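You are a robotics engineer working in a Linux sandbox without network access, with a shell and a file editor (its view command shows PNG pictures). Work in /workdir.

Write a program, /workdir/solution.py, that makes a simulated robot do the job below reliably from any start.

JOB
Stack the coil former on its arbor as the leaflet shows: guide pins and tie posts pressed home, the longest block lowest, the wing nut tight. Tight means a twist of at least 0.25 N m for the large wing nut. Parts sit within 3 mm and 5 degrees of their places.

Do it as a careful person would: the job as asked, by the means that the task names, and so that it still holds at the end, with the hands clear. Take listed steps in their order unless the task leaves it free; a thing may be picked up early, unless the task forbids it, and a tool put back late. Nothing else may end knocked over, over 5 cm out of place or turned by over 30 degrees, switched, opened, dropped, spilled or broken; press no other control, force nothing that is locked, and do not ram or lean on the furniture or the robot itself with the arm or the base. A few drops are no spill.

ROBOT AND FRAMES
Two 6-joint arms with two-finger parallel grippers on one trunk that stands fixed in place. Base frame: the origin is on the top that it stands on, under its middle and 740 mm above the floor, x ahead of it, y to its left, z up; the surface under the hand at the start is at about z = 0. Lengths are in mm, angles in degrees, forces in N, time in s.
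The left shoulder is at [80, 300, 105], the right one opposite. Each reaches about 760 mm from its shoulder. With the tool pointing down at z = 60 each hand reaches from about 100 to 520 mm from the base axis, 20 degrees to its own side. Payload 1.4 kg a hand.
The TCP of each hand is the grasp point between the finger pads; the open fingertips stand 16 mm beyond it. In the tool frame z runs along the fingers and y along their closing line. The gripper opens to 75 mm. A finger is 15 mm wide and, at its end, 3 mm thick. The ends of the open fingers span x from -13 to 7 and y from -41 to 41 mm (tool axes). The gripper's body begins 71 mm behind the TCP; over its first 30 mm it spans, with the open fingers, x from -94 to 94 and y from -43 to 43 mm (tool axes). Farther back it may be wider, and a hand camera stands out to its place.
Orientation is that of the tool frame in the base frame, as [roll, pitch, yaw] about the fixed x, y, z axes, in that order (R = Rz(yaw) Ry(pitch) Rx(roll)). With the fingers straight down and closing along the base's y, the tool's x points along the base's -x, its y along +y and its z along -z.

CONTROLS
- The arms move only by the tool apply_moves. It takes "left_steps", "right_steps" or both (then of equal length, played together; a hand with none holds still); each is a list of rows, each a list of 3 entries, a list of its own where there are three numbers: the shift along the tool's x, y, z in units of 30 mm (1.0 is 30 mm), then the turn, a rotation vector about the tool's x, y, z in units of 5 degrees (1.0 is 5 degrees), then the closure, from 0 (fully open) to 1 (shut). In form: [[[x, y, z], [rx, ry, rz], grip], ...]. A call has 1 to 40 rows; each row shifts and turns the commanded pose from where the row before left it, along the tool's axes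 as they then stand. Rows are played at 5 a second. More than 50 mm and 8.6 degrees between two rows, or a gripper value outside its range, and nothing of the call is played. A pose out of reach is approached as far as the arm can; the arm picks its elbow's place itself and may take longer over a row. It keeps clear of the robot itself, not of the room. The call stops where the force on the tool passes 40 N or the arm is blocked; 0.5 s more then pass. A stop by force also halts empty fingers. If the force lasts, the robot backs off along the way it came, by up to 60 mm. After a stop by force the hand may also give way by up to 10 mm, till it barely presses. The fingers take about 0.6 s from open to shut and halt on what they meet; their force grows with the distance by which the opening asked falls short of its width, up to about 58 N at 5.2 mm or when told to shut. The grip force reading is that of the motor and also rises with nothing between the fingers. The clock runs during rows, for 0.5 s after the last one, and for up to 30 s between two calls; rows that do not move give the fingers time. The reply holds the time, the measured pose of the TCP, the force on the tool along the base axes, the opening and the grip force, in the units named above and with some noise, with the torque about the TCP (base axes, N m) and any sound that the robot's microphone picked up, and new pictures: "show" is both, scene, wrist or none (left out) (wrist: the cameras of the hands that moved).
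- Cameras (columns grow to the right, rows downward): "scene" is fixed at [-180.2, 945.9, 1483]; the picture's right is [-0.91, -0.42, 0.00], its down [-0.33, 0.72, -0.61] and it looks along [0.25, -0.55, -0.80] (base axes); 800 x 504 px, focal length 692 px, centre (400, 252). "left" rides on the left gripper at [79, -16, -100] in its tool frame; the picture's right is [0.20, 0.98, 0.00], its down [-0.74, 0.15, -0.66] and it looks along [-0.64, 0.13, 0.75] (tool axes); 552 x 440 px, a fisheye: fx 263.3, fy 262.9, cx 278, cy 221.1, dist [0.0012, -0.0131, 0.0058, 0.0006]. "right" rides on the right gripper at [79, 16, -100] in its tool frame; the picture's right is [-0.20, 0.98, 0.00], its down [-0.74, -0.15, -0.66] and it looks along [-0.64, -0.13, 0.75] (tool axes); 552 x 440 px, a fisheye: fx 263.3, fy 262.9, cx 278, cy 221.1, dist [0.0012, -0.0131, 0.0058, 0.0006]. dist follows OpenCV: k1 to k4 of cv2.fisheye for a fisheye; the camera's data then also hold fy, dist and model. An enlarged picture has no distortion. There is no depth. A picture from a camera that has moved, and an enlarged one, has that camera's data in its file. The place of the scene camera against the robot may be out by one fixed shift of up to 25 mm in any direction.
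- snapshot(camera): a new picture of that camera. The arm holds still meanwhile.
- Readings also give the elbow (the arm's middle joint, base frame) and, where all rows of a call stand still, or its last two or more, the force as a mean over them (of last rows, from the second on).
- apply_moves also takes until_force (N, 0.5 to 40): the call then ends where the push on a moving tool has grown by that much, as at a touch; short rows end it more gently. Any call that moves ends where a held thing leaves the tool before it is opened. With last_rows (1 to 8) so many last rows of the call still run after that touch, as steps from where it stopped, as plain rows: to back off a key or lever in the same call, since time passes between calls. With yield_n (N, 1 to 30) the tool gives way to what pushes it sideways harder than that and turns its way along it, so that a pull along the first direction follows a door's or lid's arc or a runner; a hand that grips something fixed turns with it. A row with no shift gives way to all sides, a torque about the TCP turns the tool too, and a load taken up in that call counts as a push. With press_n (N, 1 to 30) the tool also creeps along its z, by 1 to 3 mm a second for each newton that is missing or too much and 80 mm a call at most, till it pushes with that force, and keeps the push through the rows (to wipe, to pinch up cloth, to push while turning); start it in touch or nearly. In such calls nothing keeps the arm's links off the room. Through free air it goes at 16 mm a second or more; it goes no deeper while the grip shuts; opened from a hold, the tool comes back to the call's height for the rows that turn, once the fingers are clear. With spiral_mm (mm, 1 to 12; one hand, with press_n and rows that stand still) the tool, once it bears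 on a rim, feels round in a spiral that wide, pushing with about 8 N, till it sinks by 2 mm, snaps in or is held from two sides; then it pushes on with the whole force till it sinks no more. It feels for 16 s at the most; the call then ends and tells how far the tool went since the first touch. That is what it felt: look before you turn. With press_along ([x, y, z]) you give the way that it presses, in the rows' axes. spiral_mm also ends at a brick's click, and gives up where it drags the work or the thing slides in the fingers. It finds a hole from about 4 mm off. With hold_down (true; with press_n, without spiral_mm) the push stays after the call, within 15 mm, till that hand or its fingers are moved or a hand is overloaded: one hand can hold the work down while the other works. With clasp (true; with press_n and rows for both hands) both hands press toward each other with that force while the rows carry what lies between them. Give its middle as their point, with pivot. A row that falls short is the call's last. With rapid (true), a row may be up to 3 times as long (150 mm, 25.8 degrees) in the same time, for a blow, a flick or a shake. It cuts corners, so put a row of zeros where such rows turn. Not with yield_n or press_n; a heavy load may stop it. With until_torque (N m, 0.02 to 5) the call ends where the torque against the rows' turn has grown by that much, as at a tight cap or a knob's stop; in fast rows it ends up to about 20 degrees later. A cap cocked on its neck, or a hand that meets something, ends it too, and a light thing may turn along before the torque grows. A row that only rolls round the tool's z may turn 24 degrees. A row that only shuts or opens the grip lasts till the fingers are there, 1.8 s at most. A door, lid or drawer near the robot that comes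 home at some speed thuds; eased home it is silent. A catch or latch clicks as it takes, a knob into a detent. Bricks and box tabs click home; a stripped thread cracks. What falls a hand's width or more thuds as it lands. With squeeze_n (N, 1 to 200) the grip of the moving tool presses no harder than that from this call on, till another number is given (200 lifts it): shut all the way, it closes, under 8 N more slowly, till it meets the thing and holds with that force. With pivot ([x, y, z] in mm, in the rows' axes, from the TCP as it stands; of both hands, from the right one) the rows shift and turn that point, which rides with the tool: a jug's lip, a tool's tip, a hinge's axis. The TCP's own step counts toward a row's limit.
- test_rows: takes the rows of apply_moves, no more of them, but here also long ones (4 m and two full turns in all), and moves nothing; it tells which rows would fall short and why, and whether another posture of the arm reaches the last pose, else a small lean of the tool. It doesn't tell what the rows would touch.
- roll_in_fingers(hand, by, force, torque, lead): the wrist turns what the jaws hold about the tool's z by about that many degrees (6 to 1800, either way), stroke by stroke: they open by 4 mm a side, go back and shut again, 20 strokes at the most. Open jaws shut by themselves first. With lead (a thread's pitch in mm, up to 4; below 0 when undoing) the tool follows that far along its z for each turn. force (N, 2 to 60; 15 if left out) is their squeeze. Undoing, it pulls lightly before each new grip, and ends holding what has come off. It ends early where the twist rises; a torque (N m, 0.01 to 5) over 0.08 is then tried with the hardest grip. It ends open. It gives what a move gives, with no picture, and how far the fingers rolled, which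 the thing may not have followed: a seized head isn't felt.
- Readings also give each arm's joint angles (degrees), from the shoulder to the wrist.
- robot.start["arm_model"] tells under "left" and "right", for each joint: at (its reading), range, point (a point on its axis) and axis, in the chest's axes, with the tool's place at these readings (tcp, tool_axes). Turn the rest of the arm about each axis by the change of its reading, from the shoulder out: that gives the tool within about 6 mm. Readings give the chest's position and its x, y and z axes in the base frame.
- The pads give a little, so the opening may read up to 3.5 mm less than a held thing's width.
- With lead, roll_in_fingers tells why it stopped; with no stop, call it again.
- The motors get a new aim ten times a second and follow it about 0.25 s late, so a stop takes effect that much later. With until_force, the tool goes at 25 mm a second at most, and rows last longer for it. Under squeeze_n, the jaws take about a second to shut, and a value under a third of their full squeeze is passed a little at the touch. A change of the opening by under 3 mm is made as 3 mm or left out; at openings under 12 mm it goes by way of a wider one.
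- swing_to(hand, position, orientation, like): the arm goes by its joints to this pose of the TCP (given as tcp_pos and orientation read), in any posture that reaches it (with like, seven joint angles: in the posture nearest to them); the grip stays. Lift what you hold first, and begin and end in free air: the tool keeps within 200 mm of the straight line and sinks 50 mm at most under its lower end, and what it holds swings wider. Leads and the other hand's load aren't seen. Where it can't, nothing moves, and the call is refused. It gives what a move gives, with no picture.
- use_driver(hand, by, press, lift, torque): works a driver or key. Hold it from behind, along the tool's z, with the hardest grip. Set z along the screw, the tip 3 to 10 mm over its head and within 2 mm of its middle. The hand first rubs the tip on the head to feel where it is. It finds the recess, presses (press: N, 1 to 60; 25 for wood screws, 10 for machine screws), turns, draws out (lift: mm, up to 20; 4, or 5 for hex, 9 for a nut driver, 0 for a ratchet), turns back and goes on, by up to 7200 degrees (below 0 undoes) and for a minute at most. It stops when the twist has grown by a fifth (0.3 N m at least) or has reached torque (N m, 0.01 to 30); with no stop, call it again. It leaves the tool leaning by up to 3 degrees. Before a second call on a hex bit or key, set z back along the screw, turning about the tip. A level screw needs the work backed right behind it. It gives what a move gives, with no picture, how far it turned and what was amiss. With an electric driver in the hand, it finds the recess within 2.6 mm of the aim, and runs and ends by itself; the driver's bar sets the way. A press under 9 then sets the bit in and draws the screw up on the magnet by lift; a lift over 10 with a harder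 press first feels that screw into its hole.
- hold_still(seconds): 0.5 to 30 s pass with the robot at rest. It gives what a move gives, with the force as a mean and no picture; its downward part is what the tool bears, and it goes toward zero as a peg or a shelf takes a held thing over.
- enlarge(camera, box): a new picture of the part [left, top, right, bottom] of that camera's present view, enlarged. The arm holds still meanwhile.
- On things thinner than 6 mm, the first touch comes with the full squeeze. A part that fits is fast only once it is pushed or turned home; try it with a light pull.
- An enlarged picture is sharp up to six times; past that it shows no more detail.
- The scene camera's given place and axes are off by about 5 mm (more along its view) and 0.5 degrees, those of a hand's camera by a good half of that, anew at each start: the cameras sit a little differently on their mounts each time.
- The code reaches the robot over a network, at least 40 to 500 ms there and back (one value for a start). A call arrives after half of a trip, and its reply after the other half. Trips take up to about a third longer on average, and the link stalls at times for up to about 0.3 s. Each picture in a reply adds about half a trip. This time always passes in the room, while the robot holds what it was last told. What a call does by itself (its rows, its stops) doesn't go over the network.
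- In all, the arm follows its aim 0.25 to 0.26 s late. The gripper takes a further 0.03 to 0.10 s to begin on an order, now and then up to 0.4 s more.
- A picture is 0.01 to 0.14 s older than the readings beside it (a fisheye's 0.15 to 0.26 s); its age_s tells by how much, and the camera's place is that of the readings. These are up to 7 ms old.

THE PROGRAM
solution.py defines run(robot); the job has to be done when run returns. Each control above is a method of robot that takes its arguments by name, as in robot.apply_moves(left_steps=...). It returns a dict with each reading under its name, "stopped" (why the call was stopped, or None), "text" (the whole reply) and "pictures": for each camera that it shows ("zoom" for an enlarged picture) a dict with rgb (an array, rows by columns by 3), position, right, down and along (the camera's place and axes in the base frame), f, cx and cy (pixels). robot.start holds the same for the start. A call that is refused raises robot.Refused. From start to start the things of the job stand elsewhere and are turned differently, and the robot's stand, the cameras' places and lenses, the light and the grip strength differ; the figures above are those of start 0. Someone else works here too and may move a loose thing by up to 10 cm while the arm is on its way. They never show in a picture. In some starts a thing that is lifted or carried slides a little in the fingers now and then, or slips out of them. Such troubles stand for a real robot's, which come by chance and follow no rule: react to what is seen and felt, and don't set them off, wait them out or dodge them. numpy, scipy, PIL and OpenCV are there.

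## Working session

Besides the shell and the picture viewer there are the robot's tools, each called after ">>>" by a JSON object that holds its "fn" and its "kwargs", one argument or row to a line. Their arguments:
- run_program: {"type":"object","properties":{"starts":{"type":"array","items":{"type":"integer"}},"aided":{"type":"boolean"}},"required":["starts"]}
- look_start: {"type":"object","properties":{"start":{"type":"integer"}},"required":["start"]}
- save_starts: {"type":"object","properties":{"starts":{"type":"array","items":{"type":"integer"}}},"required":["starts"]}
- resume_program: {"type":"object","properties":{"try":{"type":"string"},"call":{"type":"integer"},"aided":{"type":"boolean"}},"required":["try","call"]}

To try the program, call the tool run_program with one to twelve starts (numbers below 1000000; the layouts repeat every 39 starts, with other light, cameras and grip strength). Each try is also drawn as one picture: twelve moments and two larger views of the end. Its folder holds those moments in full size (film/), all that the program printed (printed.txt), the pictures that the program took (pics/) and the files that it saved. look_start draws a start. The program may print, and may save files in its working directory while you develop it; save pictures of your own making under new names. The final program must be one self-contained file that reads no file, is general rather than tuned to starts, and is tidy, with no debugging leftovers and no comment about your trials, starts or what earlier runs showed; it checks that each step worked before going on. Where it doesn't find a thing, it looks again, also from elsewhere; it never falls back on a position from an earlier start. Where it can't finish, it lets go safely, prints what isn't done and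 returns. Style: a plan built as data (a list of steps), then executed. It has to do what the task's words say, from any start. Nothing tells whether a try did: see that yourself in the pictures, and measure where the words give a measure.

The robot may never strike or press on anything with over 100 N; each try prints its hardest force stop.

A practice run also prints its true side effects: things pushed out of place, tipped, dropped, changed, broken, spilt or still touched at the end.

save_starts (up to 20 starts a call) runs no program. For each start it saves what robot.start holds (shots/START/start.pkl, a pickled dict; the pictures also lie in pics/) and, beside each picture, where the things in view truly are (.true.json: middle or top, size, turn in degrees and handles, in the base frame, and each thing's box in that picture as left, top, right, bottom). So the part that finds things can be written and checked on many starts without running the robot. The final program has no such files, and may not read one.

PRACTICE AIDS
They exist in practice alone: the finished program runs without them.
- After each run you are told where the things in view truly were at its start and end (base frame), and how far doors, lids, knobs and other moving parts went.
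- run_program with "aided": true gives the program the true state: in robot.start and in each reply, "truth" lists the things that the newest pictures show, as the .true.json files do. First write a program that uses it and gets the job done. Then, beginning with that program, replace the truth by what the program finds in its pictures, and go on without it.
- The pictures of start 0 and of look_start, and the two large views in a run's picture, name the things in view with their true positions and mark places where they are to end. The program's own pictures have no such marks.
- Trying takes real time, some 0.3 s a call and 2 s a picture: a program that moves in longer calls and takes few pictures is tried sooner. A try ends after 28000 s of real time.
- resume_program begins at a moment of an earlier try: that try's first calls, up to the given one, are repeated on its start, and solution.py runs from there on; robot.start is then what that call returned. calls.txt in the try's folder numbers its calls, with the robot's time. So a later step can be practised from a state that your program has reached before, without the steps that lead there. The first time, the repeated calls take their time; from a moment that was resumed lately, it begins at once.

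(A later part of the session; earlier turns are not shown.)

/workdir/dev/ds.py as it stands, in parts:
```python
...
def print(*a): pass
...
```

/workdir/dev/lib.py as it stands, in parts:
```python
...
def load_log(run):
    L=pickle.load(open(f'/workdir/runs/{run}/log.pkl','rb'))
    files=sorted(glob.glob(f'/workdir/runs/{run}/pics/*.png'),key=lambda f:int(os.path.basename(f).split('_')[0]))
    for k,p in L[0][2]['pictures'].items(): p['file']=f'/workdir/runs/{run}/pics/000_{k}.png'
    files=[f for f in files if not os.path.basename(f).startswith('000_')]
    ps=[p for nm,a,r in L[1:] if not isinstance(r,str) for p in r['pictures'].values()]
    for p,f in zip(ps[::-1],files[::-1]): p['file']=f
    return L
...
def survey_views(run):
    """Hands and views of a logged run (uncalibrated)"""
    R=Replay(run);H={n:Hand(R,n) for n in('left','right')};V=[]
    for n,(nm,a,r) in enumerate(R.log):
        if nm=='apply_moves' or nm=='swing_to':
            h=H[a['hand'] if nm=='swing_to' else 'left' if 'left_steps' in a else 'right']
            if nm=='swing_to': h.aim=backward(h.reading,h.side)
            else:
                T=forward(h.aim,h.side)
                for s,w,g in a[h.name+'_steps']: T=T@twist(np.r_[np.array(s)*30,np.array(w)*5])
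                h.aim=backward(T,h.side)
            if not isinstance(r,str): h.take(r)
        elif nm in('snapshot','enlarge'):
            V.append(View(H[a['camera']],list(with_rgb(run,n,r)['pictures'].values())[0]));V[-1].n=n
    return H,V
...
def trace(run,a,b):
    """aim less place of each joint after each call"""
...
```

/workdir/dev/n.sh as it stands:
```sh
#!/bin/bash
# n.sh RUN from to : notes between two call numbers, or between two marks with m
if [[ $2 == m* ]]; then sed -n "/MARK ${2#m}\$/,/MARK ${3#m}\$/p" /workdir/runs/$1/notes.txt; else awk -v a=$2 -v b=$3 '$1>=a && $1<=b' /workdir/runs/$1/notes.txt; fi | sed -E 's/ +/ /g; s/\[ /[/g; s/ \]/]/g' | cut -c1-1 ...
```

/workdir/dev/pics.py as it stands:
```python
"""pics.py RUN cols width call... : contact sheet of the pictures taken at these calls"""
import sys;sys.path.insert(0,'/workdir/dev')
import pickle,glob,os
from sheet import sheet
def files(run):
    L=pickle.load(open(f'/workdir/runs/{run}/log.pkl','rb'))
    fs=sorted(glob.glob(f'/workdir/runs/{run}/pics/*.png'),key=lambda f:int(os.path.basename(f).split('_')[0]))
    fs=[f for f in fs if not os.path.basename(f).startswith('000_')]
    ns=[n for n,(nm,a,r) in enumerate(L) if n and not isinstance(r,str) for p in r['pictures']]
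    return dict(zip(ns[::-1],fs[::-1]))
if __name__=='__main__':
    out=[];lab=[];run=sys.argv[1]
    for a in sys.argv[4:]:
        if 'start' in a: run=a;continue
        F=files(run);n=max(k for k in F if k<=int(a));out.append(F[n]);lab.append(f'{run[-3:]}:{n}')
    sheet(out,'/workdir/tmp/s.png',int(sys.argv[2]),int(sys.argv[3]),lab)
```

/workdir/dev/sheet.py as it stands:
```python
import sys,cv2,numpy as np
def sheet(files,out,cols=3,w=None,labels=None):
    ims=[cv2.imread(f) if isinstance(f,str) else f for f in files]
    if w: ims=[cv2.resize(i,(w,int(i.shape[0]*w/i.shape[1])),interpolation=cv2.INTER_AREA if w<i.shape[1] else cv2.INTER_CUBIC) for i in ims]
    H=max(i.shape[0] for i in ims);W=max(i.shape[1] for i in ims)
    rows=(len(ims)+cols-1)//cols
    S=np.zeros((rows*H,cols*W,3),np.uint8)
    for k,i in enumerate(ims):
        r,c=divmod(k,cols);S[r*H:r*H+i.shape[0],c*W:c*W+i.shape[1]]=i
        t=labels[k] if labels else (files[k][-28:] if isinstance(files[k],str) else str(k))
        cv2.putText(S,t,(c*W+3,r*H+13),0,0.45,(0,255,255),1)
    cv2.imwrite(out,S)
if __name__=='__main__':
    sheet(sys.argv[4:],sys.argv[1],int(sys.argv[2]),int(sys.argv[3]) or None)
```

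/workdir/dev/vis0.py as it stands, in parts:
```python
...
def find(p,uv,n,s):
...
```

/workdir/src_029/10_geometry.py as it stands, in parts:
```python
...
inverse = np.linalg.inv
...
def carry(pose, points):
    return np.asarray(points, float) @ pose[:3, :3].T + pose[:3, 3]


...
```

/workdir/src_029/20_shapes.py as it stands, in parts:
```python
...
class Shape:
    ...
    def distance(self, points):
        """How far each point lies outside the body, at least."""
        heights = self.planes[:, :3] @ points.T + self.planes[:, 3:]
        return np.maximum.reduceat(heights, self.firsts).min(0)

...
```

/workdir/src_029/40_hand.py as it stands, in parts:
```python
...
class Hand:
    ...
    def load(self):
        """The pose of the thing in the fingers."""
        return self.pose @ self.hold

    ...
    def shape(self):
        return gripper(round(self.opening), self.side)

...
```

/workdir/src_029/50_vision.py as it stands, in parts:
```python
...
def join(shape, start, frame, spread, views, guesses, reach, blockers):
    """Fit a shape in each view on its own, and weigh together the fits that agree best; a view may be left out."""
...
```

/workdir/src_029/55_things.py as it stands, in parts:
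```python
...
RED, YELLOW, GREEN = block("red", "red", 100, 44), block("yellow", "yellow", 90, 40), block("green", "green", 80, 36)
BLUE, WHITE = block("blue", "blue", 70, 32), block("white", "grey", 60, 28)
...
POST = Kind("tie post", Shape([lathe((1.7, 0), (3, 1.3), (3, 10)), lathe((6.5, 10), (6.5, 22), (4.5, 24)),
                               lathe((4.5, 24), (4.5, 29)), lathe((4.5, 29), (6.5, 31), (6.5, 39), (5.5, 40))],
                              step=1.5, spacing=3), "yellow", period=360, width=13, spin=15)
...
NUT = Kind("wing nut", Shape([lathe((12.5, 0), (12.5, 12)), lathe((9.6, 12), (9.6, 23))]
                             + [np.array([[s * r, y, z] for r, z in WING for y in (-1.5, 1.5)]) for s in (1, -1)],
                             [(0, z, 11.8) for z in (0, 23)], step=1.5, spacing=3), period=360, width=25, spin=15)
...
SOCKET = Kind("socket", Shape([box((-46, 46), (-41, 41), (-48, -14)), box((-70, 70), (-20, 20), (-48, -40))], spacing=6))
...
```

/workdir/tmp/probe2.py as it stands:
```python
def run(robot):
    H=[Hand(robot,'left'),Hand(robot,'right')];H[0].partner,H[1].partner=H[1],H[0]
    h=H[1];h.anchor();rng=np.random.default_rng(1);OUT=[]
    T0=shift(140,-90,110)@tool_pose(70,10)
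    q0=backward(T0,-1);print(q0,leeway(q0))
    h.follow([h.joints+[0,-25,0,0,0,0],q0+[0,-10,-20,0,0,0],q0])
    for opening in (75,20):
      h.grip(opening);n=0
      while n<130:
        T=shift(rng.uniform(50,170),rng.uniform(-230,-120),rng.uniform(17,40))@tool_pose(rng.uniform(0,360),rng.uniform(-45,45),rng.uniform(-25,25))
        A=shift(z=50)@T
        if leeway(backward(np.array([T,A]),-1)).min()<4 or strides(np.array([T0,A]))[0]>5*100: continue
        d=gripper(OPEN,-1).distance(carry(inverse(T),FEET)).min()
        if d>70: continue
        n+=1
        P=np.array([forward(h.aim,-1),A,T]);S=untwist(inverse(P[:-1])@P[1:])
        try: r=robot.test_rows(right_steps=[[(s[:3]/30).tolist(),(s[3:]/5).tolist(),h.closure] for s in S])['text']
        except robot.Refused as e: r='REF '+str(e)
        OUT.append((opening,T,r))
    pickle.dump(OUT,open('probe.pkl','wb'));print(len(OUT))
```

View /workdir/tmp/s.png

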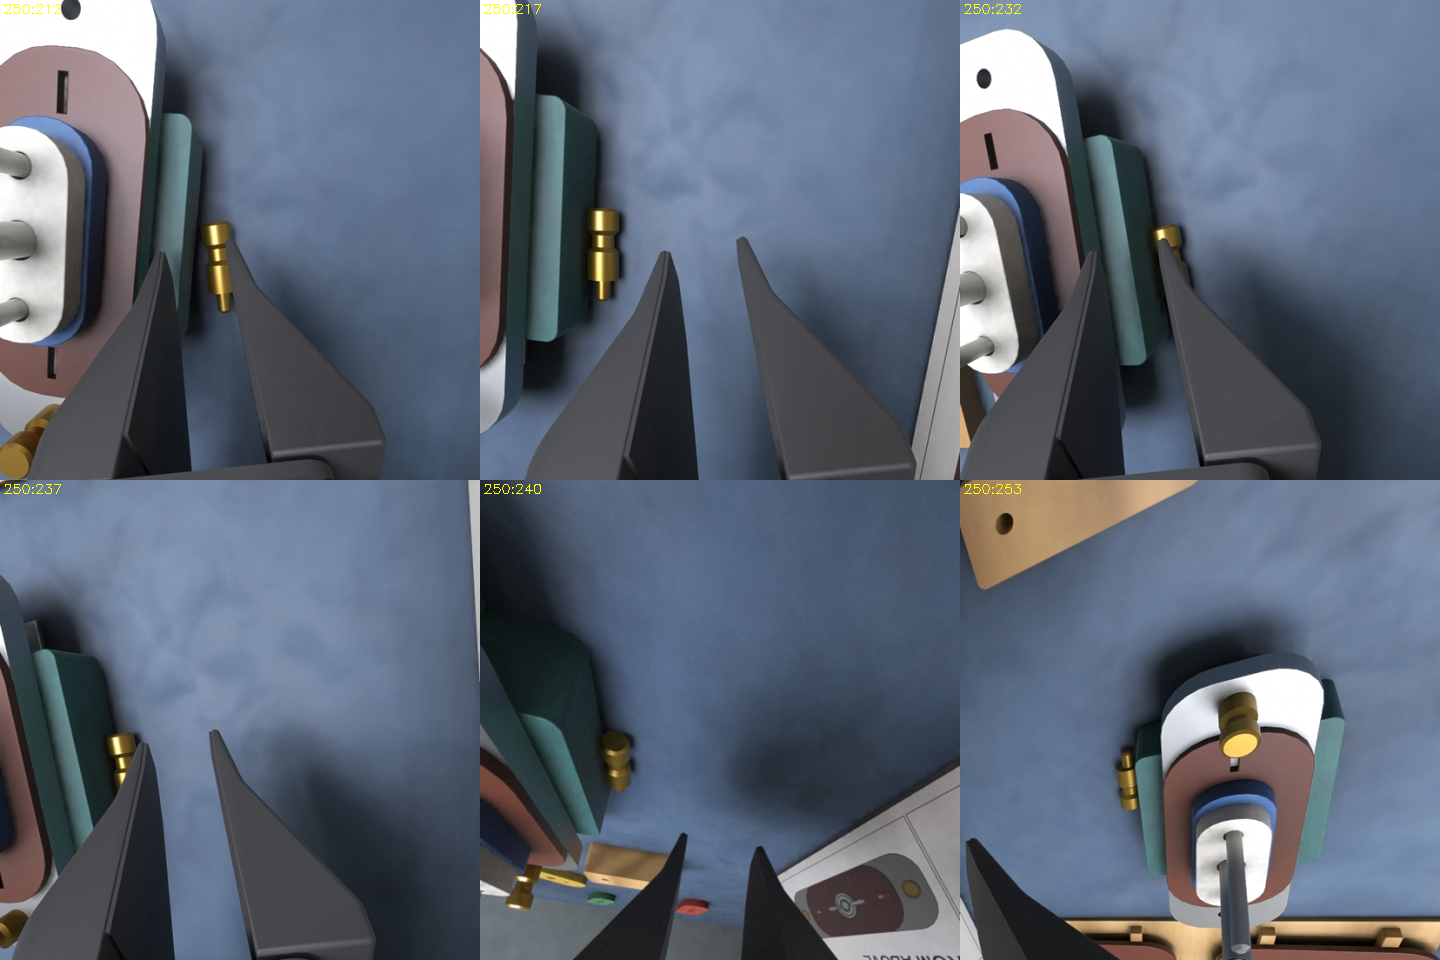

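```bash
cd /workdir && cat src/60_space.py; sed -n 1,130p src/55_things.py
```

```text
# ---------------------------------------------------------------------------------------------- room to move in

MARGIN = 16.0                           # kept from everything while travelling
REST = np.array([0, -35, 105, 75, 90, 0.0])             # joint angles of an arm that waits
MAST = where(shift(-15, 0, np.arange(30, 800, 40)))
STANDS = box((60,), (-300, 300), (20, 60))
FEET = box((30, 90), np.outer((1, -1), np.arange(205, 400, 38)).ravel(), (0,))


class Space:
    """What one hand has to keep clear of, with the other arm as it stands or at each of the given joint angles."""

    def __init__(self, world, hand, without=(), others=None, floor=None):
        self.hand, self.bench = hand, world.bench
        self.floor = world.floor if floor is None else floor
        other = hand.partner
        others = np.atleast_2d(other.joints if others is None else others)
        carried = np.vstack([other.shape.cloud] + ([carry(other.hold, other.held.kind.shape.cloud)] if other.held else []))
        points = np.vstack([surface(world.bodies(without))] + [carry(tool, carried) for tool in other.model.tool(others)])
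        self.points = points[points[:, Z] > (floor or 0) + 4]
        self.tall = points[points[:, Z] > 28][::3]
        self.balls = np.vstack([*arm_balls(others, other.side), MAST])
        self.other_as_read = np.vstack([carry(tool, gripper(OPEN, other.side).cloud[::6]) for tool in forward(others, other.side)])

    def clearance(self, joints, opening, load=None):
        """The smallest gap round the arm at these joint angles; a load is (shape, pose in the tool frame)."""
        hand = self.hand
        tool = hand.model.tool(joints)
        shape = gripper(round(opening), hand.side)
        corners = carry(tool, shape.corners)
        arm = arm_balls(joints, hand.side)
        body, arm = np.vstack([self.balls, STANDS, arm[:8]]), arm[4:]
        heights = corners[:, Z] - self.floor
        gaps = [np.where(shape.corners[:, Z] > 0, 8 + 3 * heights, heights - 2).min(),     # fingertips may graze
                arm[:, Z].min() - ARM_RADIUS - self.floor, self.bench[1, X] - corners[:, X].max(),
                min(corners[:, Y].min(), arm[:, Y].min() - ARM_RADIUS) - self.bench[0, Y],
                cdist(arm, self.tall).min(initial=999) - ARM_RADIUS, cdist(arm, self.balls).min() - 2 * ARM_RADIUS - 10]
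        for piece, pose in [(shape, tool)] + ([(load[0], tool @ load[1])] if load else []):
            back = inverse(pose)
            near = self.points[norm(self.points - carry(pose, piece.middle)) < piece.radius + 30]
            gaps += [piece.distance(carry(back, near)).min(initial=99), piece.distance(carry(back, body)).min() - 45]
        if load:
            gaps.append(carry(tool @ load[1], load[0].corners)[:, Z].min())
        return min(*gaps, self.allowance(joints, shape, body))

    def allowance(self, joints, shape, body):
        """The gap to where the robot, going by its readings, may itself stop a gripper of this shape.

        It often allows less, so the gap falls off slowly below 8 mm.
        """
        back = inverse(forward(joints, self.hand.side))
        gap = min(shape.distance(carry(back, np.vstack([body, FEET]))).min() - 55,
                  gripper(OPEN, self.hand.side).distance(carry(back, self.other_as_read)).min() - 32)
        return min([8 + max(gap, gap / 3)] + [3 * abs(joints - posture).max() - 12 for posture in self.hand.barred])

    def route(self, goal):
        """Joint angles to go through on the way to the goal: the shortest free way over lifted and random postures."""
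        hand = self.hand
        random = np.random.default_rng(0)
        ends = np.array([hand.joints, goal])
        tools = hand.model.tool(ends)
        lifts = [ends + [0, shoulder, elbow, 0, 0, 0] for shoulder, elbow in ((-5, 0), (-8, -5), (-20, 5), (-20, -15), (-35, 5))]
        lifts += [hand.model.joints(lifted) for by in (30, 70) for lifted in (shift(z=by) @ tools, tools @ shift(z=-by))]
        for margin, count in ((MARGIN, 60), (0.7 * MARGIN, 150), (0.4 * MARGIN, 300)):
            scattered = (hand.joints + random.uniform(-0.2, 1.2, (count, 6)).clip(0, 1) * (goal - hand.joints)
                         + random.normal([0, -18, -5, 0, 0, 0], [15, 12, 15, 15, 10, 15], (count, 6)))
            nodes = np.vstack([*lifts, REST, scattered])
            way = self.shortest_way(np.vstack([ends, nodes[leeway(nodes) > 3]]), margin, random)
            if way is not None:
                return way
        raise Setback(f"the {hand.name} arm finds no free way")

    def shortest_way(self, nodes, margin, random):
        """From the first of these postures to the second; near those two, the gap may be as small as it is there."""
        hand = self.hand
        load = hand.held and (hand.held.kind.shape, hand.hold)
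        ends = [(where(forward(end, hand.side)), self.clearance(end, hand.opening, load)) for end in nodes[:2]]

        def is_free(joints):
            tip = where(forward(joints, hand.side))
            need = min([margin] + [gap - 1 + margin / 80 * norm(tip - place) for place, gap in ends])
            return self.clearance(joints, hand.opening, load) >= need

        def is_open(a, b):
            count = math.ceil(strides(forward(np.linspace(a, b, 5), hand.side)).sum() / margin)
            return all(is_free(a + (b - a) * part) for part in random.permutation(np.linspace(0, 1, count + 1)))

        lengths, checked = cdist(nodes, nodes) + 10, set()
        while True:
            distance, after = dijkstra(lengths, indices=1, return_predecessors=True)
            if np.isinf(distance[0]):
                return None
            way = [0]
            while way[-1] != 1:
                way.append(after[way[-1]])
            for a, b in zip(way, way[1:]):
                if (a, b) not in checked and not is_open(nodes[a], nodes[b]):
                    blocked = slice(None) if b > 1 and not is_free(nodes[b]) else a
                    lengths[blocked, b] = lengths[b, blocked] = np.inf
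                    break
                checked.add((a, b))
            else:
                return nodes[way[1:]]

    def vantage(self, target, distances, cost, blockers=()):
        """Joint angles from which the camera has the target in view, if possible past the blockers.

        cost(joints, sight) rates the candidates; sight is the direction from the camera to the target.
        """
        hand = self.hand
        heading, lean, roll, aside, distance = grid(np.arange(0, 360, 15), np.arange(-30, 91, 10), (-25, 0, 25),
                                                    (-15, 0, 15), distances)
        tools, lens = tool_pose(heading, lean, roll), hand.model.lens()
        sight = (tools @ lens @ turn(Y, aside) @ turn(X, 22))[:, :3, Z]
        eyes = target - distance[:, None] * sight
        tools = shift(*(eyes - where(tools @ lens)).T) @ tools
        joints = hand.model.joints(tools)
        lowest = (tools[:, Z, :3] @ gripper(OPEN, hand.side).corners.T).min(1) + tools[:, Z, 3]
        possible = np.flatnonzero((leeway(joints) > 5) & (lowest > self.floor + MARGIN))
        costs = (cost(joints, sight) + abs(aside) / 5)[possible]
        for shape, pose, grow in blockers:
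            back = inverse(pose)
            costs += 100 * shape.hides(carry(back, target), carry(back, eyes[possible]), grow)
        for n in possible[np.argsort(costs)][:2500]:
            if self.clearance(joints[n], OPEN) > MARGIN + 4:
                return joints[n]
        raise Setback(f"the {hand.name} arm finds no place to look from")

    def best_way(self, tools, moves, opening, bonus=0.0, to_beat=-np.inf):
        """Of these tool poses, the one with the most room after each of the moves; as (rating, index or None)."""
        joints = self.hand.model.joints(moves[:, None] @ tools)
        room = leeway(joints).min(0)
        ratings = np.where(room > 3, np.minimum(room, 15) + bonus, -np.inf)
        best = (to_beat, None)
        for n in np.argsort(-ratings):
            if ratings[n] <= best[0]:
                break
            gap = 8.0
            for posture in joints[:, n]:
                gap = min(gap, self.clearance(posture, opening)) if gap >= 2 else gap
            if gap >= 2 and ratings[n] + 3 * (gap - 8) > best[0]:
                best = (ratings[n] + 3 * (gap - 8), n)
        return best


# ------------------------------------------------------------------------------------------------------ things

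TINTS = {       # about 1 on a thing of that colour and 0 on the table, whatever the brightness
    "red": lambda r, g, b: (r - g - np.maximum(g - b, 0)) / (r + g) / 0.12,
    "yellow": lambda r, g, b: (np.minimum(r, g) - b) / (g + b) / 0.15,
    "green": lambda r, g, b: (g - np.maximum(r, b)) / (g + b) / 0.1,
    "blue": lambda r, g, b: ((b - r) / (b + r) - 0.15) / 0.3,
    "grey": lambda r, g, b: 1.3 - np.maximum(abs(b - r), abs(g - r)) / (b + r) / 0.1,
}


@dataclass(eq=False)
class Kind:
    """A sort of thing.  Its frame has z up as it stands in the finished former, and the origin at its foot."""
    name: str
    shape: Shape
    tint: str = "grey"
    rests: list = field(default_factory=lambda: [np.eye(4)])    # how it lies on the table, over the origin
    period: int = 180                   # the turn after which it looks the same as it lies
    width: float = 0.0                  # between the pads
    grips: list = ()                    # poses of the tool in its frame
    spin: int = 180                     # the step in which a grip may go round it
    chords: list = ()                   # where else it can be lifted: (point, turn from crosswise, width)

    @property
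    def long_axis(self):
        return X if self.spin == 180 else Z


@dataclass(eq=False)
class Thing:
    kind: Kind
    pose: np.ndarray = None             # None while its place isn't known
    placed: bool = False

    @property
    def middle(self):
        return carry(self.pose, self.kind.shape.middle)


def bottom(kind, pose):
    return carry(pose, kind.shape.corners)[:, Z].min()


def surface(bodies):
    return np.vstack([carry(pose, shape.cloud) for shape, pose, _ in bodies])


def resting(shape, tilt):
    """The pose in which a shape, tilted so, lies on the table over the origin."""
    middle = carry(tilt, shape.middle)
    return shift(-middle[X], -middle[Y], -carry(tilt, shape.corners)[:, Z].min()) @ tilt


def pinch(lean, depth):
    """A leaning tool whose pads are centred on the origin and reach so far below it."""
    tool = tool_pose(0, lean)
    rim = carry(tool, [(9, 0, -45), (7, 0, 16), (-4, 0, 16), (-26, 0, -13)])
    low = rim[:, Z].argmin()
    ends = [np.interp(rim[low, Z] + depth, side[:, Z], side[:, X]) for side in (rim[low::-1], rim[low:])]
    return shift(-np.mean(ends), 0, -rim[low, Z] - depth) @ tool


def lying_grips(height, depth, tilts):
    """Grips on a turned piece that lies on its side, with the fingers tilted toward its foot."""
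    return [shift(z=height) @ turn(Y, -90) @ turn(Z, heading) @ pinch(sign * tilt, depth)
            for tilt in tilts for heading, sign in ((180, 1), (0, -1))]


def flat(name, tint, size, radius, bores, offsets):
    holes = [(x, z, bores[x != 0]) for x in (-20, 0, 20) for z in (0, size[Z])]
    grips = [shift(x, 0, size[Z] / 2) @ pinch(lean, 4) for x in offsets for lean in (-30, -15, 0, 15, 25, 30, 35, 40)]
    chords = [((x * (size[X] / 2 - radius), 0, size[Z] / 2), 0, size[Y]) for x in (-1, 0, 1)]
    return Kind(name, Shape([slab(*size[:2], radius, 0, size[Z])], holes), tint, width=size[Y], grips=grips, chords=chords)


def block(colour, tint, length, width):
    reach = (length - width) / 2 - 6
    return flat(colour + " block", tint, (length, width, 12), 0.465 * width, (10.8, 7), (-reach, 0, reach))


BASE_TOP, SHAFT, RIB_TOP = 48.0, 120.0, 14.0
ARBOR = Kind("arbor", Shape([slab(166, 56, 20, -14, 0), lathe((5, 0), (5, SHAFT - 1), (4, SHAFT))],
                            [(x, 0, 6.15) for x in (-70, -20, 20, 70)], step=4, spacing=4), rests=[shift(z=BASE_TOP)])
PLATE = flat("plate", "red", (116, 56, 5), 24, (11, 7.2), (-15, 0, 15))
RED, YELLOW, GREEN = block("red", "red", 100, 44), block("yellow", "yellow", 90, 40), block("green", "green", 80, 36)
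BLUE, WHITE = block("blue", "blue", 70, 32), block("white", "grey", 60, 28)

PIN = Kind("guide pin", Shape([lathe((1.75, 0), (3, 1.25), (3, 106.75), (1.75, 108))], spacing=3), width=6, spin=15)
PIN.rests = [resting(PIN.shape, turn(Y, 90))]
PIN.grips = [shift(z=height) @ tool_pose(0, lean) @ shift(z=-5) for height in (80, 96) for lean in range(-30, 61, 10)]
PIN.grips += lying_grips(90, 2.5, (-30, 0, 20, 30, 40))
PIN.chords = [((0, 0, z), 0, 6) for z in (15, 54, 93)]

POST = Kind("tie post", Shape([lathe((1.7, 0), (3, 1.3), (3, 10)), lathe((6.5, 10), (6.5, 22), (4.5, 24)),
                               lathe((4.5, 24), (4.5, 29)), lathe((4.5, 29), (6.5, 31), (6.5, 39), (5.5, 40))],
                              step=1.5, spacing=3), "yellow", period=360, width=13, spin=15)
POST.rests = [resting(POST.shape, turn(Y, 90))]
POST.grips = lying_grips(34, 5, (-40, -20, 0, 10, 20, 25, 30, 35, 40))
POST.chords = [((0, 0, 16), 0, 13), ((0, 0, 34), 0, 13)] + [((0, y, 20), 90, 40) for y in (0, -3.5, 3.5)]

WING = [(8, 13), (16, 16), (25, 25.6), (25, 34), (21.3, 36), (15.4, 35.7), (6.8, 22.6)]
NUT = Kind("wing nut", Shape([lathe((12.5, 0), (12.5, 12)), lathe((9.6, 12), (9.6, 23))]
                             + [np.array([[s * r, y, z] for r, z in WING for y in (-1.5, 1.5)]) for s in (1, -1)],
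                             [(0, z, 11.8) for z in (0, 23)], step=1.5, spacing=3), period=360, width=25, spin=15)
NUT.rests = [resting(NUT.shape, turn(Y, tilt) @ turn(Z, spin)) for tilt, spin in ((103, 90), (91, 67), (91, 113), (0, 0))]
NUT.grips = lying_grips(4, 6, (-40, -25, -10, 0, 10, 20, 30, 40)) + [shift(z=8) @ pinch(lean, 6) for lean in (20, 35)]
NUT.chords = [((0, 0, 5), 0, 25)]

PIN_BLOCK = Kind("pin block", Shape([box((-42.5, 42.5), (-20, 20), (0, 30))], [(x, 30, 7) for x in (-25, 25)]), "yellow")
POST_BLOCK = Kind("post block", Shape([box((-45, 45), (-20, 20), (0, 16))], [(x, 16, 7) for x in (-25, 25)]), "yellow")
RIBS = Kind("plate's rest", Shape([box((-70, 70), (-44, 44), (-RIB_TOP, -8))]
                                  + [box((x - 3, x + 3), (-44, 44), (-8, 0)) for x in (-29, 29)]))
SOCKET = Kind("socket", Shape([box((-46, 46), (-41, 41), (-48, -14)), box((-70, 70), (-20, 20), (-48, -40))], spacing=6))
NOOKS = box((0,), (-46, 46), (3 - BASE_TOP,))          # places close under the socket, which few views show
LEAFLET = Kind("leaflet", Shape([box((0, 1), (-212, 212), (0, 297))], step=8, spacing=10))
BENCH = np.array([(-450, -612), (395, 612)])            # its corners, from the arbor; walls stand ahead and right


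@functools.lru_cache(maxsize=None)
def assembled(*parts):
    """The shape of the arbor with parts on it, each given as (kind, x, height)."""
    return Shape([hull.points + (x, 0, z) for kind, x, z in ((ARBOR, 0, 0), *parts) for hull in kind.shape.hulls],
                 ARBOR.shape.holes, step=4)


LOOKALIKES = (PIN_BLOCK, POST_BLOCK, YELLOW)
LOOSE = {PLATE: 6, PIN_BLOCK: 1, POST_BLOCK: 1, RED: 1, YELLOW: 1, GREEN: 1, BLUE: 1, WHITE: 1, NUT: 1, POST: 2, PIN: 2}
```

```bash
cd /workdir && grep -n "def fingers" -A32 src/20_shapes.py; cat tmp/worlds | tr '\n' ' '; cat dev/pl.py
```

```text
102:def fingers(opening, count):
103-    """The outermost pieces of both fingers; FINGER gives each as (x, z, thickness) along its rim."""
104-    return [np.array([[x, side * (opening / 2 + out), z] for x, z, thick in rim for out in (0, thick)])
105-            for rim in FINGER[:count] for side in (1, -1)]
106-
107-
108-@functools.lru_cache(maxsize=None)
109-def gripper(opening, side=0):
110-    """The gripper in the tool frame; for the left (1) or right (-1) hand with its camera."""
111-    pieces = fingers(opening, 3) + [box((-95, 11), (-44, 44), (-94, -71)), box((-73, -11), (-31, 31), (-170, -94))]
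112-    if side:
113-        pieces += [box((72, 104), (-16 * side - 15, -16 * side + 15), (-119, -86)),
114-                   np.vstack([box((-11, -10), (-12, 12), (-134, -112)), box((80, 81), (-24, 24), (-124, -106))])]
115-    return Shape(pieces, step=8, spacing=10)
116-
117-
024_start195 022_start157 022_start158 022_start159 022_start160 022_start161 022_start162 022_start163 022_start164 022_start165 022_start166 022_start167 023_start168 027_start208 023_start170 027_start210 023_start172 023_start173 027_start213 021_start136 021_start137 021_start138 021_start139 027_start218 027_start219 023_start181 027_start222 023_start184 027_start224 027_start225 027_start226 027_start227 024_start189 024_start190 027_start230 024_start192 024_start193 027_start233"""planning test of all steps with teleporting hands: pl.py layout-or-run ..."""
exec(open('/workdir/dev/lib.py').read());exec(open('/workdir/dev/fake.py').read())
OUT=[]
def seize(s,g):
    g.hand.held,g.hand.hold,g.hand.opening=g.thing,inverse(g.grip),g.width-1.5;OUT.append(g.hand.name[0]+str(round(g.rating)));return g.hand
def put_down(s,h,p): h.held.pose=p;h.held=None;OUT[-1]='*'+OUT[-1]+'>'
Handler.seize=seize;Handler.put_down=put_down;Handler.lift=lambda *a:0;Hand.line=lambda *a,**k:0
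def test(W,name):
    OUT.clear();t0=time.process_time()
    for h in W.hands: h.joints=REST.astype(float)
    for k,st in enumerate(PLAN[:-1]):
        if any(st is c for c in CLEARING):
            n=len(OUT)
            try: st.action(W,st)
            except Setback as e: OUT.append(f'[c{e}]');W.hands[0].held=W.hands[1].held=None
            if len(OUT)>n: OUT.append(st.kind.name[:3]+' ')
            continue
        try: h,p=W.fetch(st);thing=h.held;OUT.append((f'^{p.low-st.home:.0f}' if p.low-st.home>20 else '')+' ')
        except Setback as e: OUT.append(f'[{e}] ');thing=(W.spare(st.kind)+W.lost(st.kind))[0]
        for h in W.hands: h.held=None
        thing.pose=W.arbor.pose@shift(st.x,0,st.home);thing.placed=True
    try: h,T=W.plan_turning(W.all(NUT)[0],PLAN[-1]);OUT.append(f'turn {h.name[0]}{yaw_of(T,Y):.0f}/{np.degrees(np.arccos(-T[2,2])):.0f}')
    except Setback as e: OUT.append(f' [{e}]')
    print(name[-3:],''.join(OUT),f'({time.process_time()-t0:.0f}s)',flush=True)
if __name__=='__main__':
  for a in sys.argv[1:]:
    try: W=replay_from(a,0)[1] if '_' in a else truth_world(int(a))
    except Exception as e: print(a,repr(e)[:60]);continue
    test(W,a)
```

```bash
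cd /workdir && export OMP_NUM_THREADS=1 && cat > tmp/g1.py <<'E'
exec(open('/workdir/dev/lib.py').read())
K={k.name:k for k in list(globals().values()) if isinstance(k,Kind)}
for f in sorted(glob.glob('/workdir/runs/02[1-9]_*/state_0.pkl'),key=lambda f:int(f.split('start')[1][:3].strip('/s'))%39):
    D=pickle.load(open(f,'rb'));T=[(K[k],p) for k,p in D['things'] if p is not None];A=T[0][1];T.append((SOCKET,A))
    out=[]
    for k,p in T:
        if k in(POST,NUT,RED,YELLOW,GREEN,BLUE,WHITE):
            pts=carry(p,k.shape.cloud)
            g,o=min(((k2.shape.distance(carry(inverse(p2),pts)).min(),k2.name) for k2,p2 in T if p2 is not p))
            if g<14: out.append(f'{k.name[:5]}-{o[:6]} {g:.0f}'+(f' {carry(inverse(A)@p,k.shape.middle)[:2].round()}' if o=='socket' else ''))
    r=f.split('/')[3];n=int(r.split('start')[1])
    if out: print(n%39,r,'; '.join(out))
E
python tmp/g1.py; sed -n 95,101p src/20_shapes.py
```

```text
0 024_start195 tie p-socket 12 [ 65. -56.]
2 022_start158 yello-socket 10 [ 39. -77.]
6 022_start162 tie p-socket 12 [ 20. -73.]
9 022_start165 green-socket 6 [ 24. -70.]; tie p-socket 10 [-51.  60.]
10 029_start244 tie p-post b 9
10 022_start166 tie p-post b 9
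12 029_start246 tie p-socket 4 [51. 59.]
12 023_start168 tie p-socket 4 [51. 60.]
13 023_start169 yello-socket 10 [ 50. -96.]
13 027_start208 yello-socket 7 [ 54. -93.]
15 023_start171 green-socket 5 [-46. -86.]
15 027_start210 green-socket 6 [-45. -87.]
16 029_start250 tie p-socket -0 [ -7. -51.]
23 023_start179 wing -socket 13 [-37. -74.]
23 027_start218 wing -socket 14 [-38. -74.]
24 027_start219 tie p-socket 0 [-4. 51.]
24 023_start180 tie p-socket -0 [-5. 50.]
24 029_start258 tie p-socket 4 [-4. 55.]
28 023_start184 wing -socket 14 [66. 81.]
29 027_start224 tie p-leafle 12
30 024_start186 yello-socket 10 [ 38. -94.]
30 027_start225 yello-socket 8 [ 37. -92.]
33 024_start189 wing -socket 5 [-30. -70.]
33 029_start267 wing -socket 6 [-31. -71.]
37 024_start193 tie p-socket -2 [ 27. -58.]
37 029_start271 tie p-socket -3 [ 25. -57.]
38 024_start194 tie p-post b 1
38 027_start233 tie p-post b 1

OPEN = 75.0
FINGER = [[(7, 16, 2.7), (-4, 16, 2.7), (-16.2, 2.2, 4), (-26.4, -13, 6), (8.6, -13, 6.7)],
          [(-26.4, -13, 6), (8.6, -13, 6.7), (-49, -45, 15), (9.2, -45, 19.3)],
          [(-49, -45, 15), (9.2, -45, 19.3), (9.5, -58, 25), (9.5, -71, 25), (-93, -71, 18), (-93, -56, 18)]]
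```

```bash
cd /workdir && dev/n.sh 029_start258 mc m15 | grep -v "dip\|seated" | head -90
```

```text
134 319s MARK c
134 319s MARK 2
134 319s choose plate left 6 lean 40 [-6. 0. 15.] at [323. 384. 16.]
137 357s again 0.87 [-0.5 3.8 0.8 0.6 -0.5 -0.3]
141 365s load 0.81 [-0.3 0.2 -1.7 -0.7 0.1 -0.] w 55.0
141 365s placing -1 low 21
145 376s load 0.84 [0.6 -0.3 -0.5 0. -0. 0.4] w 55.0 at [-1.6 -1.5 136.6 0.2 0.2 -0.2] F -1.96
154 394s MARK 3
154 394s choose blue block left 5 lean 40 [6. -0. 19.] at [215. -68. 5.]
157 406s again 0.91 [-3.9 -1.1 4.2 0. 0.5 -0.8]
162 415s load 0.9 [-1.5 0.2 0.3 -0.2 0.3 -0.1] w 31.0
162 415s placing 2 low 14
166 426s load 0.92 [0.1 0.1 -0.1 -0.1 0.3 -0.1] w 31.0 at [0.6 3.3 127.8 0.4 -0.2 0.] F 0.01
175 444s MARK 4
175 444s move out white block right 15 at [394. -184. 5.] w 28 46.0 tilt 0 roll 0 skew 0
178 456s again 1.0 [-1.6 -0.3 -0.3 0.1 0.4 -0.]
185 475s again 0.99 [-0.6 0.5 2. 0. 0.1 -0.3]
185 475s put down at [120. 120. 0.]
185 475s choose white block left 14 lean -30 [3. 0. 18.] at [119. 120. 8.]
188 485s again 1.0 [-3.3 2.7 1.4 1.3 -0. -0.5]
193 494s load 1.0 [-0.5 0.3 0.7 -0. 0.7 -0.4] w 27.5
193 494s placing 5 low 20
197 506s load 0.97 [-0.3 -0.1 -0.5 0.5 -0.3 0.4] w 27.5 at [0.1 -1.4 138.1 -0.5 -0. 0.2] F -1.33
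212 533s MARK 13
212 533s move out tie post right -1 at [336. 163. 6.] w 40 50.0 tilt 45 roll 0 skew 90
215 562s again 0.67 [-1.2 4.8 3.8 1. -0.2 -0.]
219 572s Setback: the fingers did not close well on the tie post.
238 632s move out tie post left -1 at [138. 392. 1.] w 13 31.0 tilt 0 roll 0 skew 15
240 665s again 0.71 [-4.9 5. -1.6 -0.6 -0.5 -0.1]
243 670s Setback: the left arm was stopped: out of reach.
244 673s move out tie post left -2 at [141. 388. 6.] w 13 31.0 tilt 10 roll -10 skew 15
246 701s again 0.71 [0.2 1.9 1.2 0.4 -0.4 -0.1]
251 714s STOPPED stopped in row 8 (left hand): the held thing left the tool; the commanded pose is now the 
253 716s Setback: the left arm was stopped: stopped in row 8 (left hand): the held thing left the tool; the commanded pose is now 
256 720s choose tie post left 12 lean -65 [-12. -0. 38.] at [236. 364. 5.]
258 725s again 0.14 False
258 725s Setback: the tie post is no longer where it was.
268 752s choose tie post left 10 lean -50 [-12. -0. 40.] at [185. 343. 5.]
271 765s Setback: the left arm was stopped: out of reach.
271 765s choose tie post left 9 lean 70 [-11. 0. 37.] at [185. 343. 5.]
273 775s again 0.7 [-0.3 -0.8 1.1 0.3 -0.3 -0.]
278 785s load 0.75 [0. 0.3 1.4 -0.3 -1.8 0.3] w 11.7
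278 785s placing 11 low -10.0
282 800s load 0.74 [-0.1 0. -0.3 -0.1 1.1 0.3] w 11.7 at [-2.1 -4.3 22.5 0. 1.3 -0.1] F 0.2
285 805s load 0.8 [0.5 -0.1 -1.3 0.3 0.7 -0.7] w 11.7 at [1. 0.2 -1.5 -0.2 -0.1 -0.1] F 2.8
285 805s rub 3
289 818s HEARD snap
291 824s MARK 14
291 824s Setback: no tie post lies within reach.
317 934s Setback: the part does not lie where it can be gripped.
344 1018s move out tie post right -1 at [343. 167. 6.] w 40 50.0 tilt 45 roll 0 skew 90
347 1040s Setback: the right arm was stopped: out of reach.
347 1040s move out tie post left 2 at [343. 167. 6.] w 40 50.0 tilt 45 roll 0 skew 90
350 1058s Setback: the right arm was stopped: out of reach.
350 1058s move out tie post left 3 at [343. 167. 6.] w 40 50.0 tilt 45 roll 0 skew 90
353 1075s Setback: the right arm was stopped: out of reach.
353 1075s move out tie post left 5 at [343. 167. 6.] w 40 58.0 tilt 46 roll -10 skew 80
356 1093s Setback: the right arm was stopped: out of reach.
356 1093s move out tie post left 7 at [343. 167. 6.] w 40 58.0 tilt 46 roll -10 skew 80
359 1116s again 0.5 False
359 1116s Setback: the tie post is no longer where it was.
367 1137s move out tie post right 9 at [340. 171. 5.] w 40 50.0 tilt 46 roll 10 skew 80
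369 1156s again 0.56 [-1.7 4.5 2. 1.9 -0.2 -0.1]
373 1167s Setback: the fingers did not close well on the tie post.
410 1292s again 0.61 [-0.4 -1.5 4.6 0.6 -0.1 -0.]
411 1296s torque [0.06 0.03 0.05] yaw -31.0 w 0.0 F [-0. 1. 3.]
412 1299s torque [0. 0.01 0.04] yaw -30.5 w 0.0 F [2. -1. 0.]
413 1302s torque [-0.04 0.04 -0.01] yaw -30.5 w 0.0 F [-0. -0. -1.]
415 1304s again 0.26 False
415 1304s Setback: the tie post is no longer where it was.
420 1313s move out tie post left 24 at [325. 145. 1.] w 40 66.0 tilt 30 roll 0 skew 89
422 1327s again 0.56 [-5.8 -2.8 -7.9 -0.1 -0.1 -0.1]
422 1327s Setback: the tie post lies otherwise than it did.
424 1334s move out tie post left 39 at [322. 153. 6.] w 40 58.0 tilt 30 roll 0 skew 89
427 1342s again 0.53 [-0.2 0.2 0.5 0.7 -0.2 -0.]
434 1362s again 0.67 [-0.1 1.7 -1.2 -0.5 -0.6 0.1]
434 1362s put down at [297. 210. 6.]
434 1362s choose tie post left 40 lean -55 [-10. -6. 39.] at [282. 199. 6.]
436 1369s again 0.75 [0.1 -0.6 -1.7 0.2 0.1 -0.]
441 1379s load 0.76 [0.5 0.4 -1. -0.2 0.5 0.] w 11.7
441 1379s placing 15 low -10.0
445 1391s load 0.82 [0.6 -0.4 -0.8 0.3 -0.2 0.1] w 11.7 at [-3.4 1.7 24.4 -0.8 0.1 0.7] F -0.27
448 1396s load 0.78 [-0.3 -0.1 0.1 -0.1 0.3 -0.1] w 11.7 at [-0.4 0.3 -6. 0.2 -0. -0.1] F -0.2
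450 1401s HEARD snap
452 1407s MARK 15
```

```bash
cd /workdir && export OMP_NUM_THREADS=1 && cat > tmp/g2.py <<'E'
exec(open('/workdir/dev/lib.py').read())
run=sys.argv[1]
L=load_log(run)
for n,(nm,k,r) in enumerate(L):
    if isinstance(r,str): print(n,nm,r[:200]);continue
    if n and ('out of reach' in r['text'] or r['stopped']):
        t=r['text'];i=t.find('out of reach')
        print(n,nm,len(k.get('left_steps') or k.get('right_steps')),t[:t.find('\n')][:400] if i<0 else t[max(0,t.rfind('\n',0,i)):t.find('\n',i)][:400])
        trace(run,n-1,n)
E
python tmp/g2.py 029_start258; python tmp/g2.py 029_start271;  python dev/pics.py 029_start258 4 400 215 240 246 258 359 369 410 415
```

```text
241 apply_moves 10 
left hand out of reach, approached as far as the arm can: row 5 (row 5: the arm would meet the robot's body; short by 6.0 mm and 0.0 degrees)
241 l 10 q [-35.  -21.8 143.5  58.8  89.6 -32.5] lag [ 0.9  2.1  3.4 -4.7  0.7  0.9] z 32.8 F [-0.  0.  1.] w 30.6 
251 apply_moves 22 t: 714.1
250 l 9 q [-41.9 -16.9 134.2  70.3  82.5 -41. ] lag [-0.1 -0.5 -1.   0.7  0.4 -0.6] z 63.1 F [-1. -0. -2.] w 11.4 
251 l 22 q [ -8.8 -13.7 124.9  65.7  88.2 -41.7] lag [ 40.9  24.5 -16.4  -6.6   7.6  -0.9] z 86.6 F [-1.  1.  0.] w 0.0 stopped in row 8 (left hand): the held t
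269 apply_moves 33 
left hand out of reach, approached as far as the arm can: row 29 (row 29: the arm would meet the robot's body; short by 8.0 mm and 6.0 degrees)
269 l 33 q [ 22.4 -26.5 139.5  76.5 125.7  94.4] lag [ 1.2 -3.4  5.9  1.1  2.5 16.2] z 69.2 F [0. 0. 1.] w 31.2 
345 apply_moves 19 
right hand out of reach, approached as far as the arm can: row 15 (row 15: the arm would meet the other arm; short by 19.0 mm and 5.0 degrees)
345 r 19 q [ 68.5  46.7  52.4  62.4 129.6  59.5] lag [-1.   4.3  2.3 -7.2  1.   4.6] z 85.5 F [-1. -2. -1.] w 49.9 
348 apply_moves 20 
right hand out of reach, approached as far as the arm can: row 1 (row 1: the arm would meet the other arm; short by 11.0 mm and 1.0 degrees)
347 l 0 q [ -0.5 -35.  104.7  75.   89.5  -0.2] lag [-0.  0. -0.  0. -0. -0.] z 241.8 F [ 1. -0.  1.] w 74.6 
348 r 20 q [ 69.   46.5  52.1  63.5 129.7  60.3] lag [-69.6 -81.7  53.6  12.3 -40.7 -61.1] z 87.8 F [ 0.  1. -2.] w 49.9 
351 apply_moves 20 
right hand out of reach, approached as far as the arm can: row 1 (row 1: the arm would meet the other arm; short by 21.0 mm and 2.0 degrees)
350 l 0 q [ -0.5 -35.  104.7  75.   89.5  -0.2] lag [-0. -0.  0.  0.  0. -0.] z 241.8 F [ 0. -0.  0.] w 74.6 
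351 r 20 q [ 69.1  46.5  51.9  64.  129.8  60.3] lag [-69.6 -81.8  53.7  11.8 -40.8 -61.1] z 88.1 F [-0.  0.  1.] w 49.9 
354 apply_moves 20 
right hand out of reach, approached as far as the arm can: row 1 (row 1: the arm would meet the other arm; short by 24.0 mm and 2.0 degrees)
353 l 0 q [ -0.5 -35.  104.7  75.   89.5  -0.2] lag [-0. -0.  0.  0.  0. -0.] z 241.8 F [-0. -0. -0.] w 74.6 
354 r 20 q [ 69.1  46.6  51.9  64.2 129.8  60.3] lag [-69.6 -81.8  53.7  11.6 -40.8 -61.1] z 87.7 F [-0. -1. -2.] w 49.9 
564 apply_moves 7 t: 1665.1
563 l 7 q [21.8  9.7 84.2 67.8 97.1 24.4] lag [ 0.1 -0.9  0.5 -0.8 -0.4 -1. ] z 167.1 F [ 2. -1.  1.] w 66.0 
564 l 7 q [ 19.9  10.6  83.3  67.6  79.  -21.9] lag [ -1.2   2.2  -2.5   4.6  -3.4 -16.7] z 167.4 F [ 1. -0. -0.] w 17.4 stopped in row 6 (left hand): the torque
167 apply_moves 16 
right hand out of reach, approached as far as the arm can: row 13 (row 13: the arm would meet the robot's body; short by 6.0 mm and 1.0 degrees)
166 l 18 q [  0.1 -35.1 105.3  74.5  90.5   0.5] lag [-0.9 -0.5  0.6  1.1  0.2  0. ] z 239.2 F [1. 0. 0.] w 69.0 
167 r 16 q [106.6 -33.1 139.7  67.7 118.4  86.2] lag [2.1 1.7 3.8 0.1 2.5 4.8] z 74.2 F [0. 0. 1.] w 42.0 
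176 apply_moves 12 
right hand out of reach, approached as far as the arm can: row 3 (row 3: the arm would meet the robot's body; short by 4.0 mm and 0.0 degrees)
176 r 12 q [ 66.4 -22.4 136.6  72.4  60.7 -85.3] lag [  0.8   3.5  10.2 -14.3  -3.   -1.5] z 65.3 F [ 4.  0. 15.] w 50.0 
349 apply_moves 9 t: 858.2
348 r 8 q [ 29.6  18.5  76.   64.6  53.7 -60.9] lag [-0.2  1.3 -2.3  3.4 -1.9 -2.9] z 173.1 F [-2. -0. -0.] w 66.0 
349 r 9 q [40.5  2.6 97.  39.6 91.9 -0. ] lag [  8.1   8.  -10.4  11.6  26.7  39.5] z 176.7 F [-4. -3.  3.] w 17.2 stopped in row 7 (right hand): the held 
388 apply_moves 37 t: 948.5
388 r 37 q [ 46.2   6.8  92.8  42.8 111.5  26.4] lag [ 2.4  3.8 -5.4  7.6  7.1 13. ] z 175.1 F [ 0. -0.  1.] w 17.5 stopped in row 33 (right hand): the torq
405 apply_moves 30 t: 971.6
404 r 5 q [ 32.6   9.1  89.6  48.   63.  -37. ] lag [ 0.5 -1.2  0.6 -1.   1.3  1.2] z 172.9 F [2. 0. 0.] w 65.5 
405 r 30 q [ 32.7   7.9  91.7  44.9  64.6 -35.1] lag [15.9  3.1 -4.5  5.3 54.  74.5] z 172.9 F [-0. -1.  0.] w 49.0 stopped in row 5 (right hand): the torqu
```

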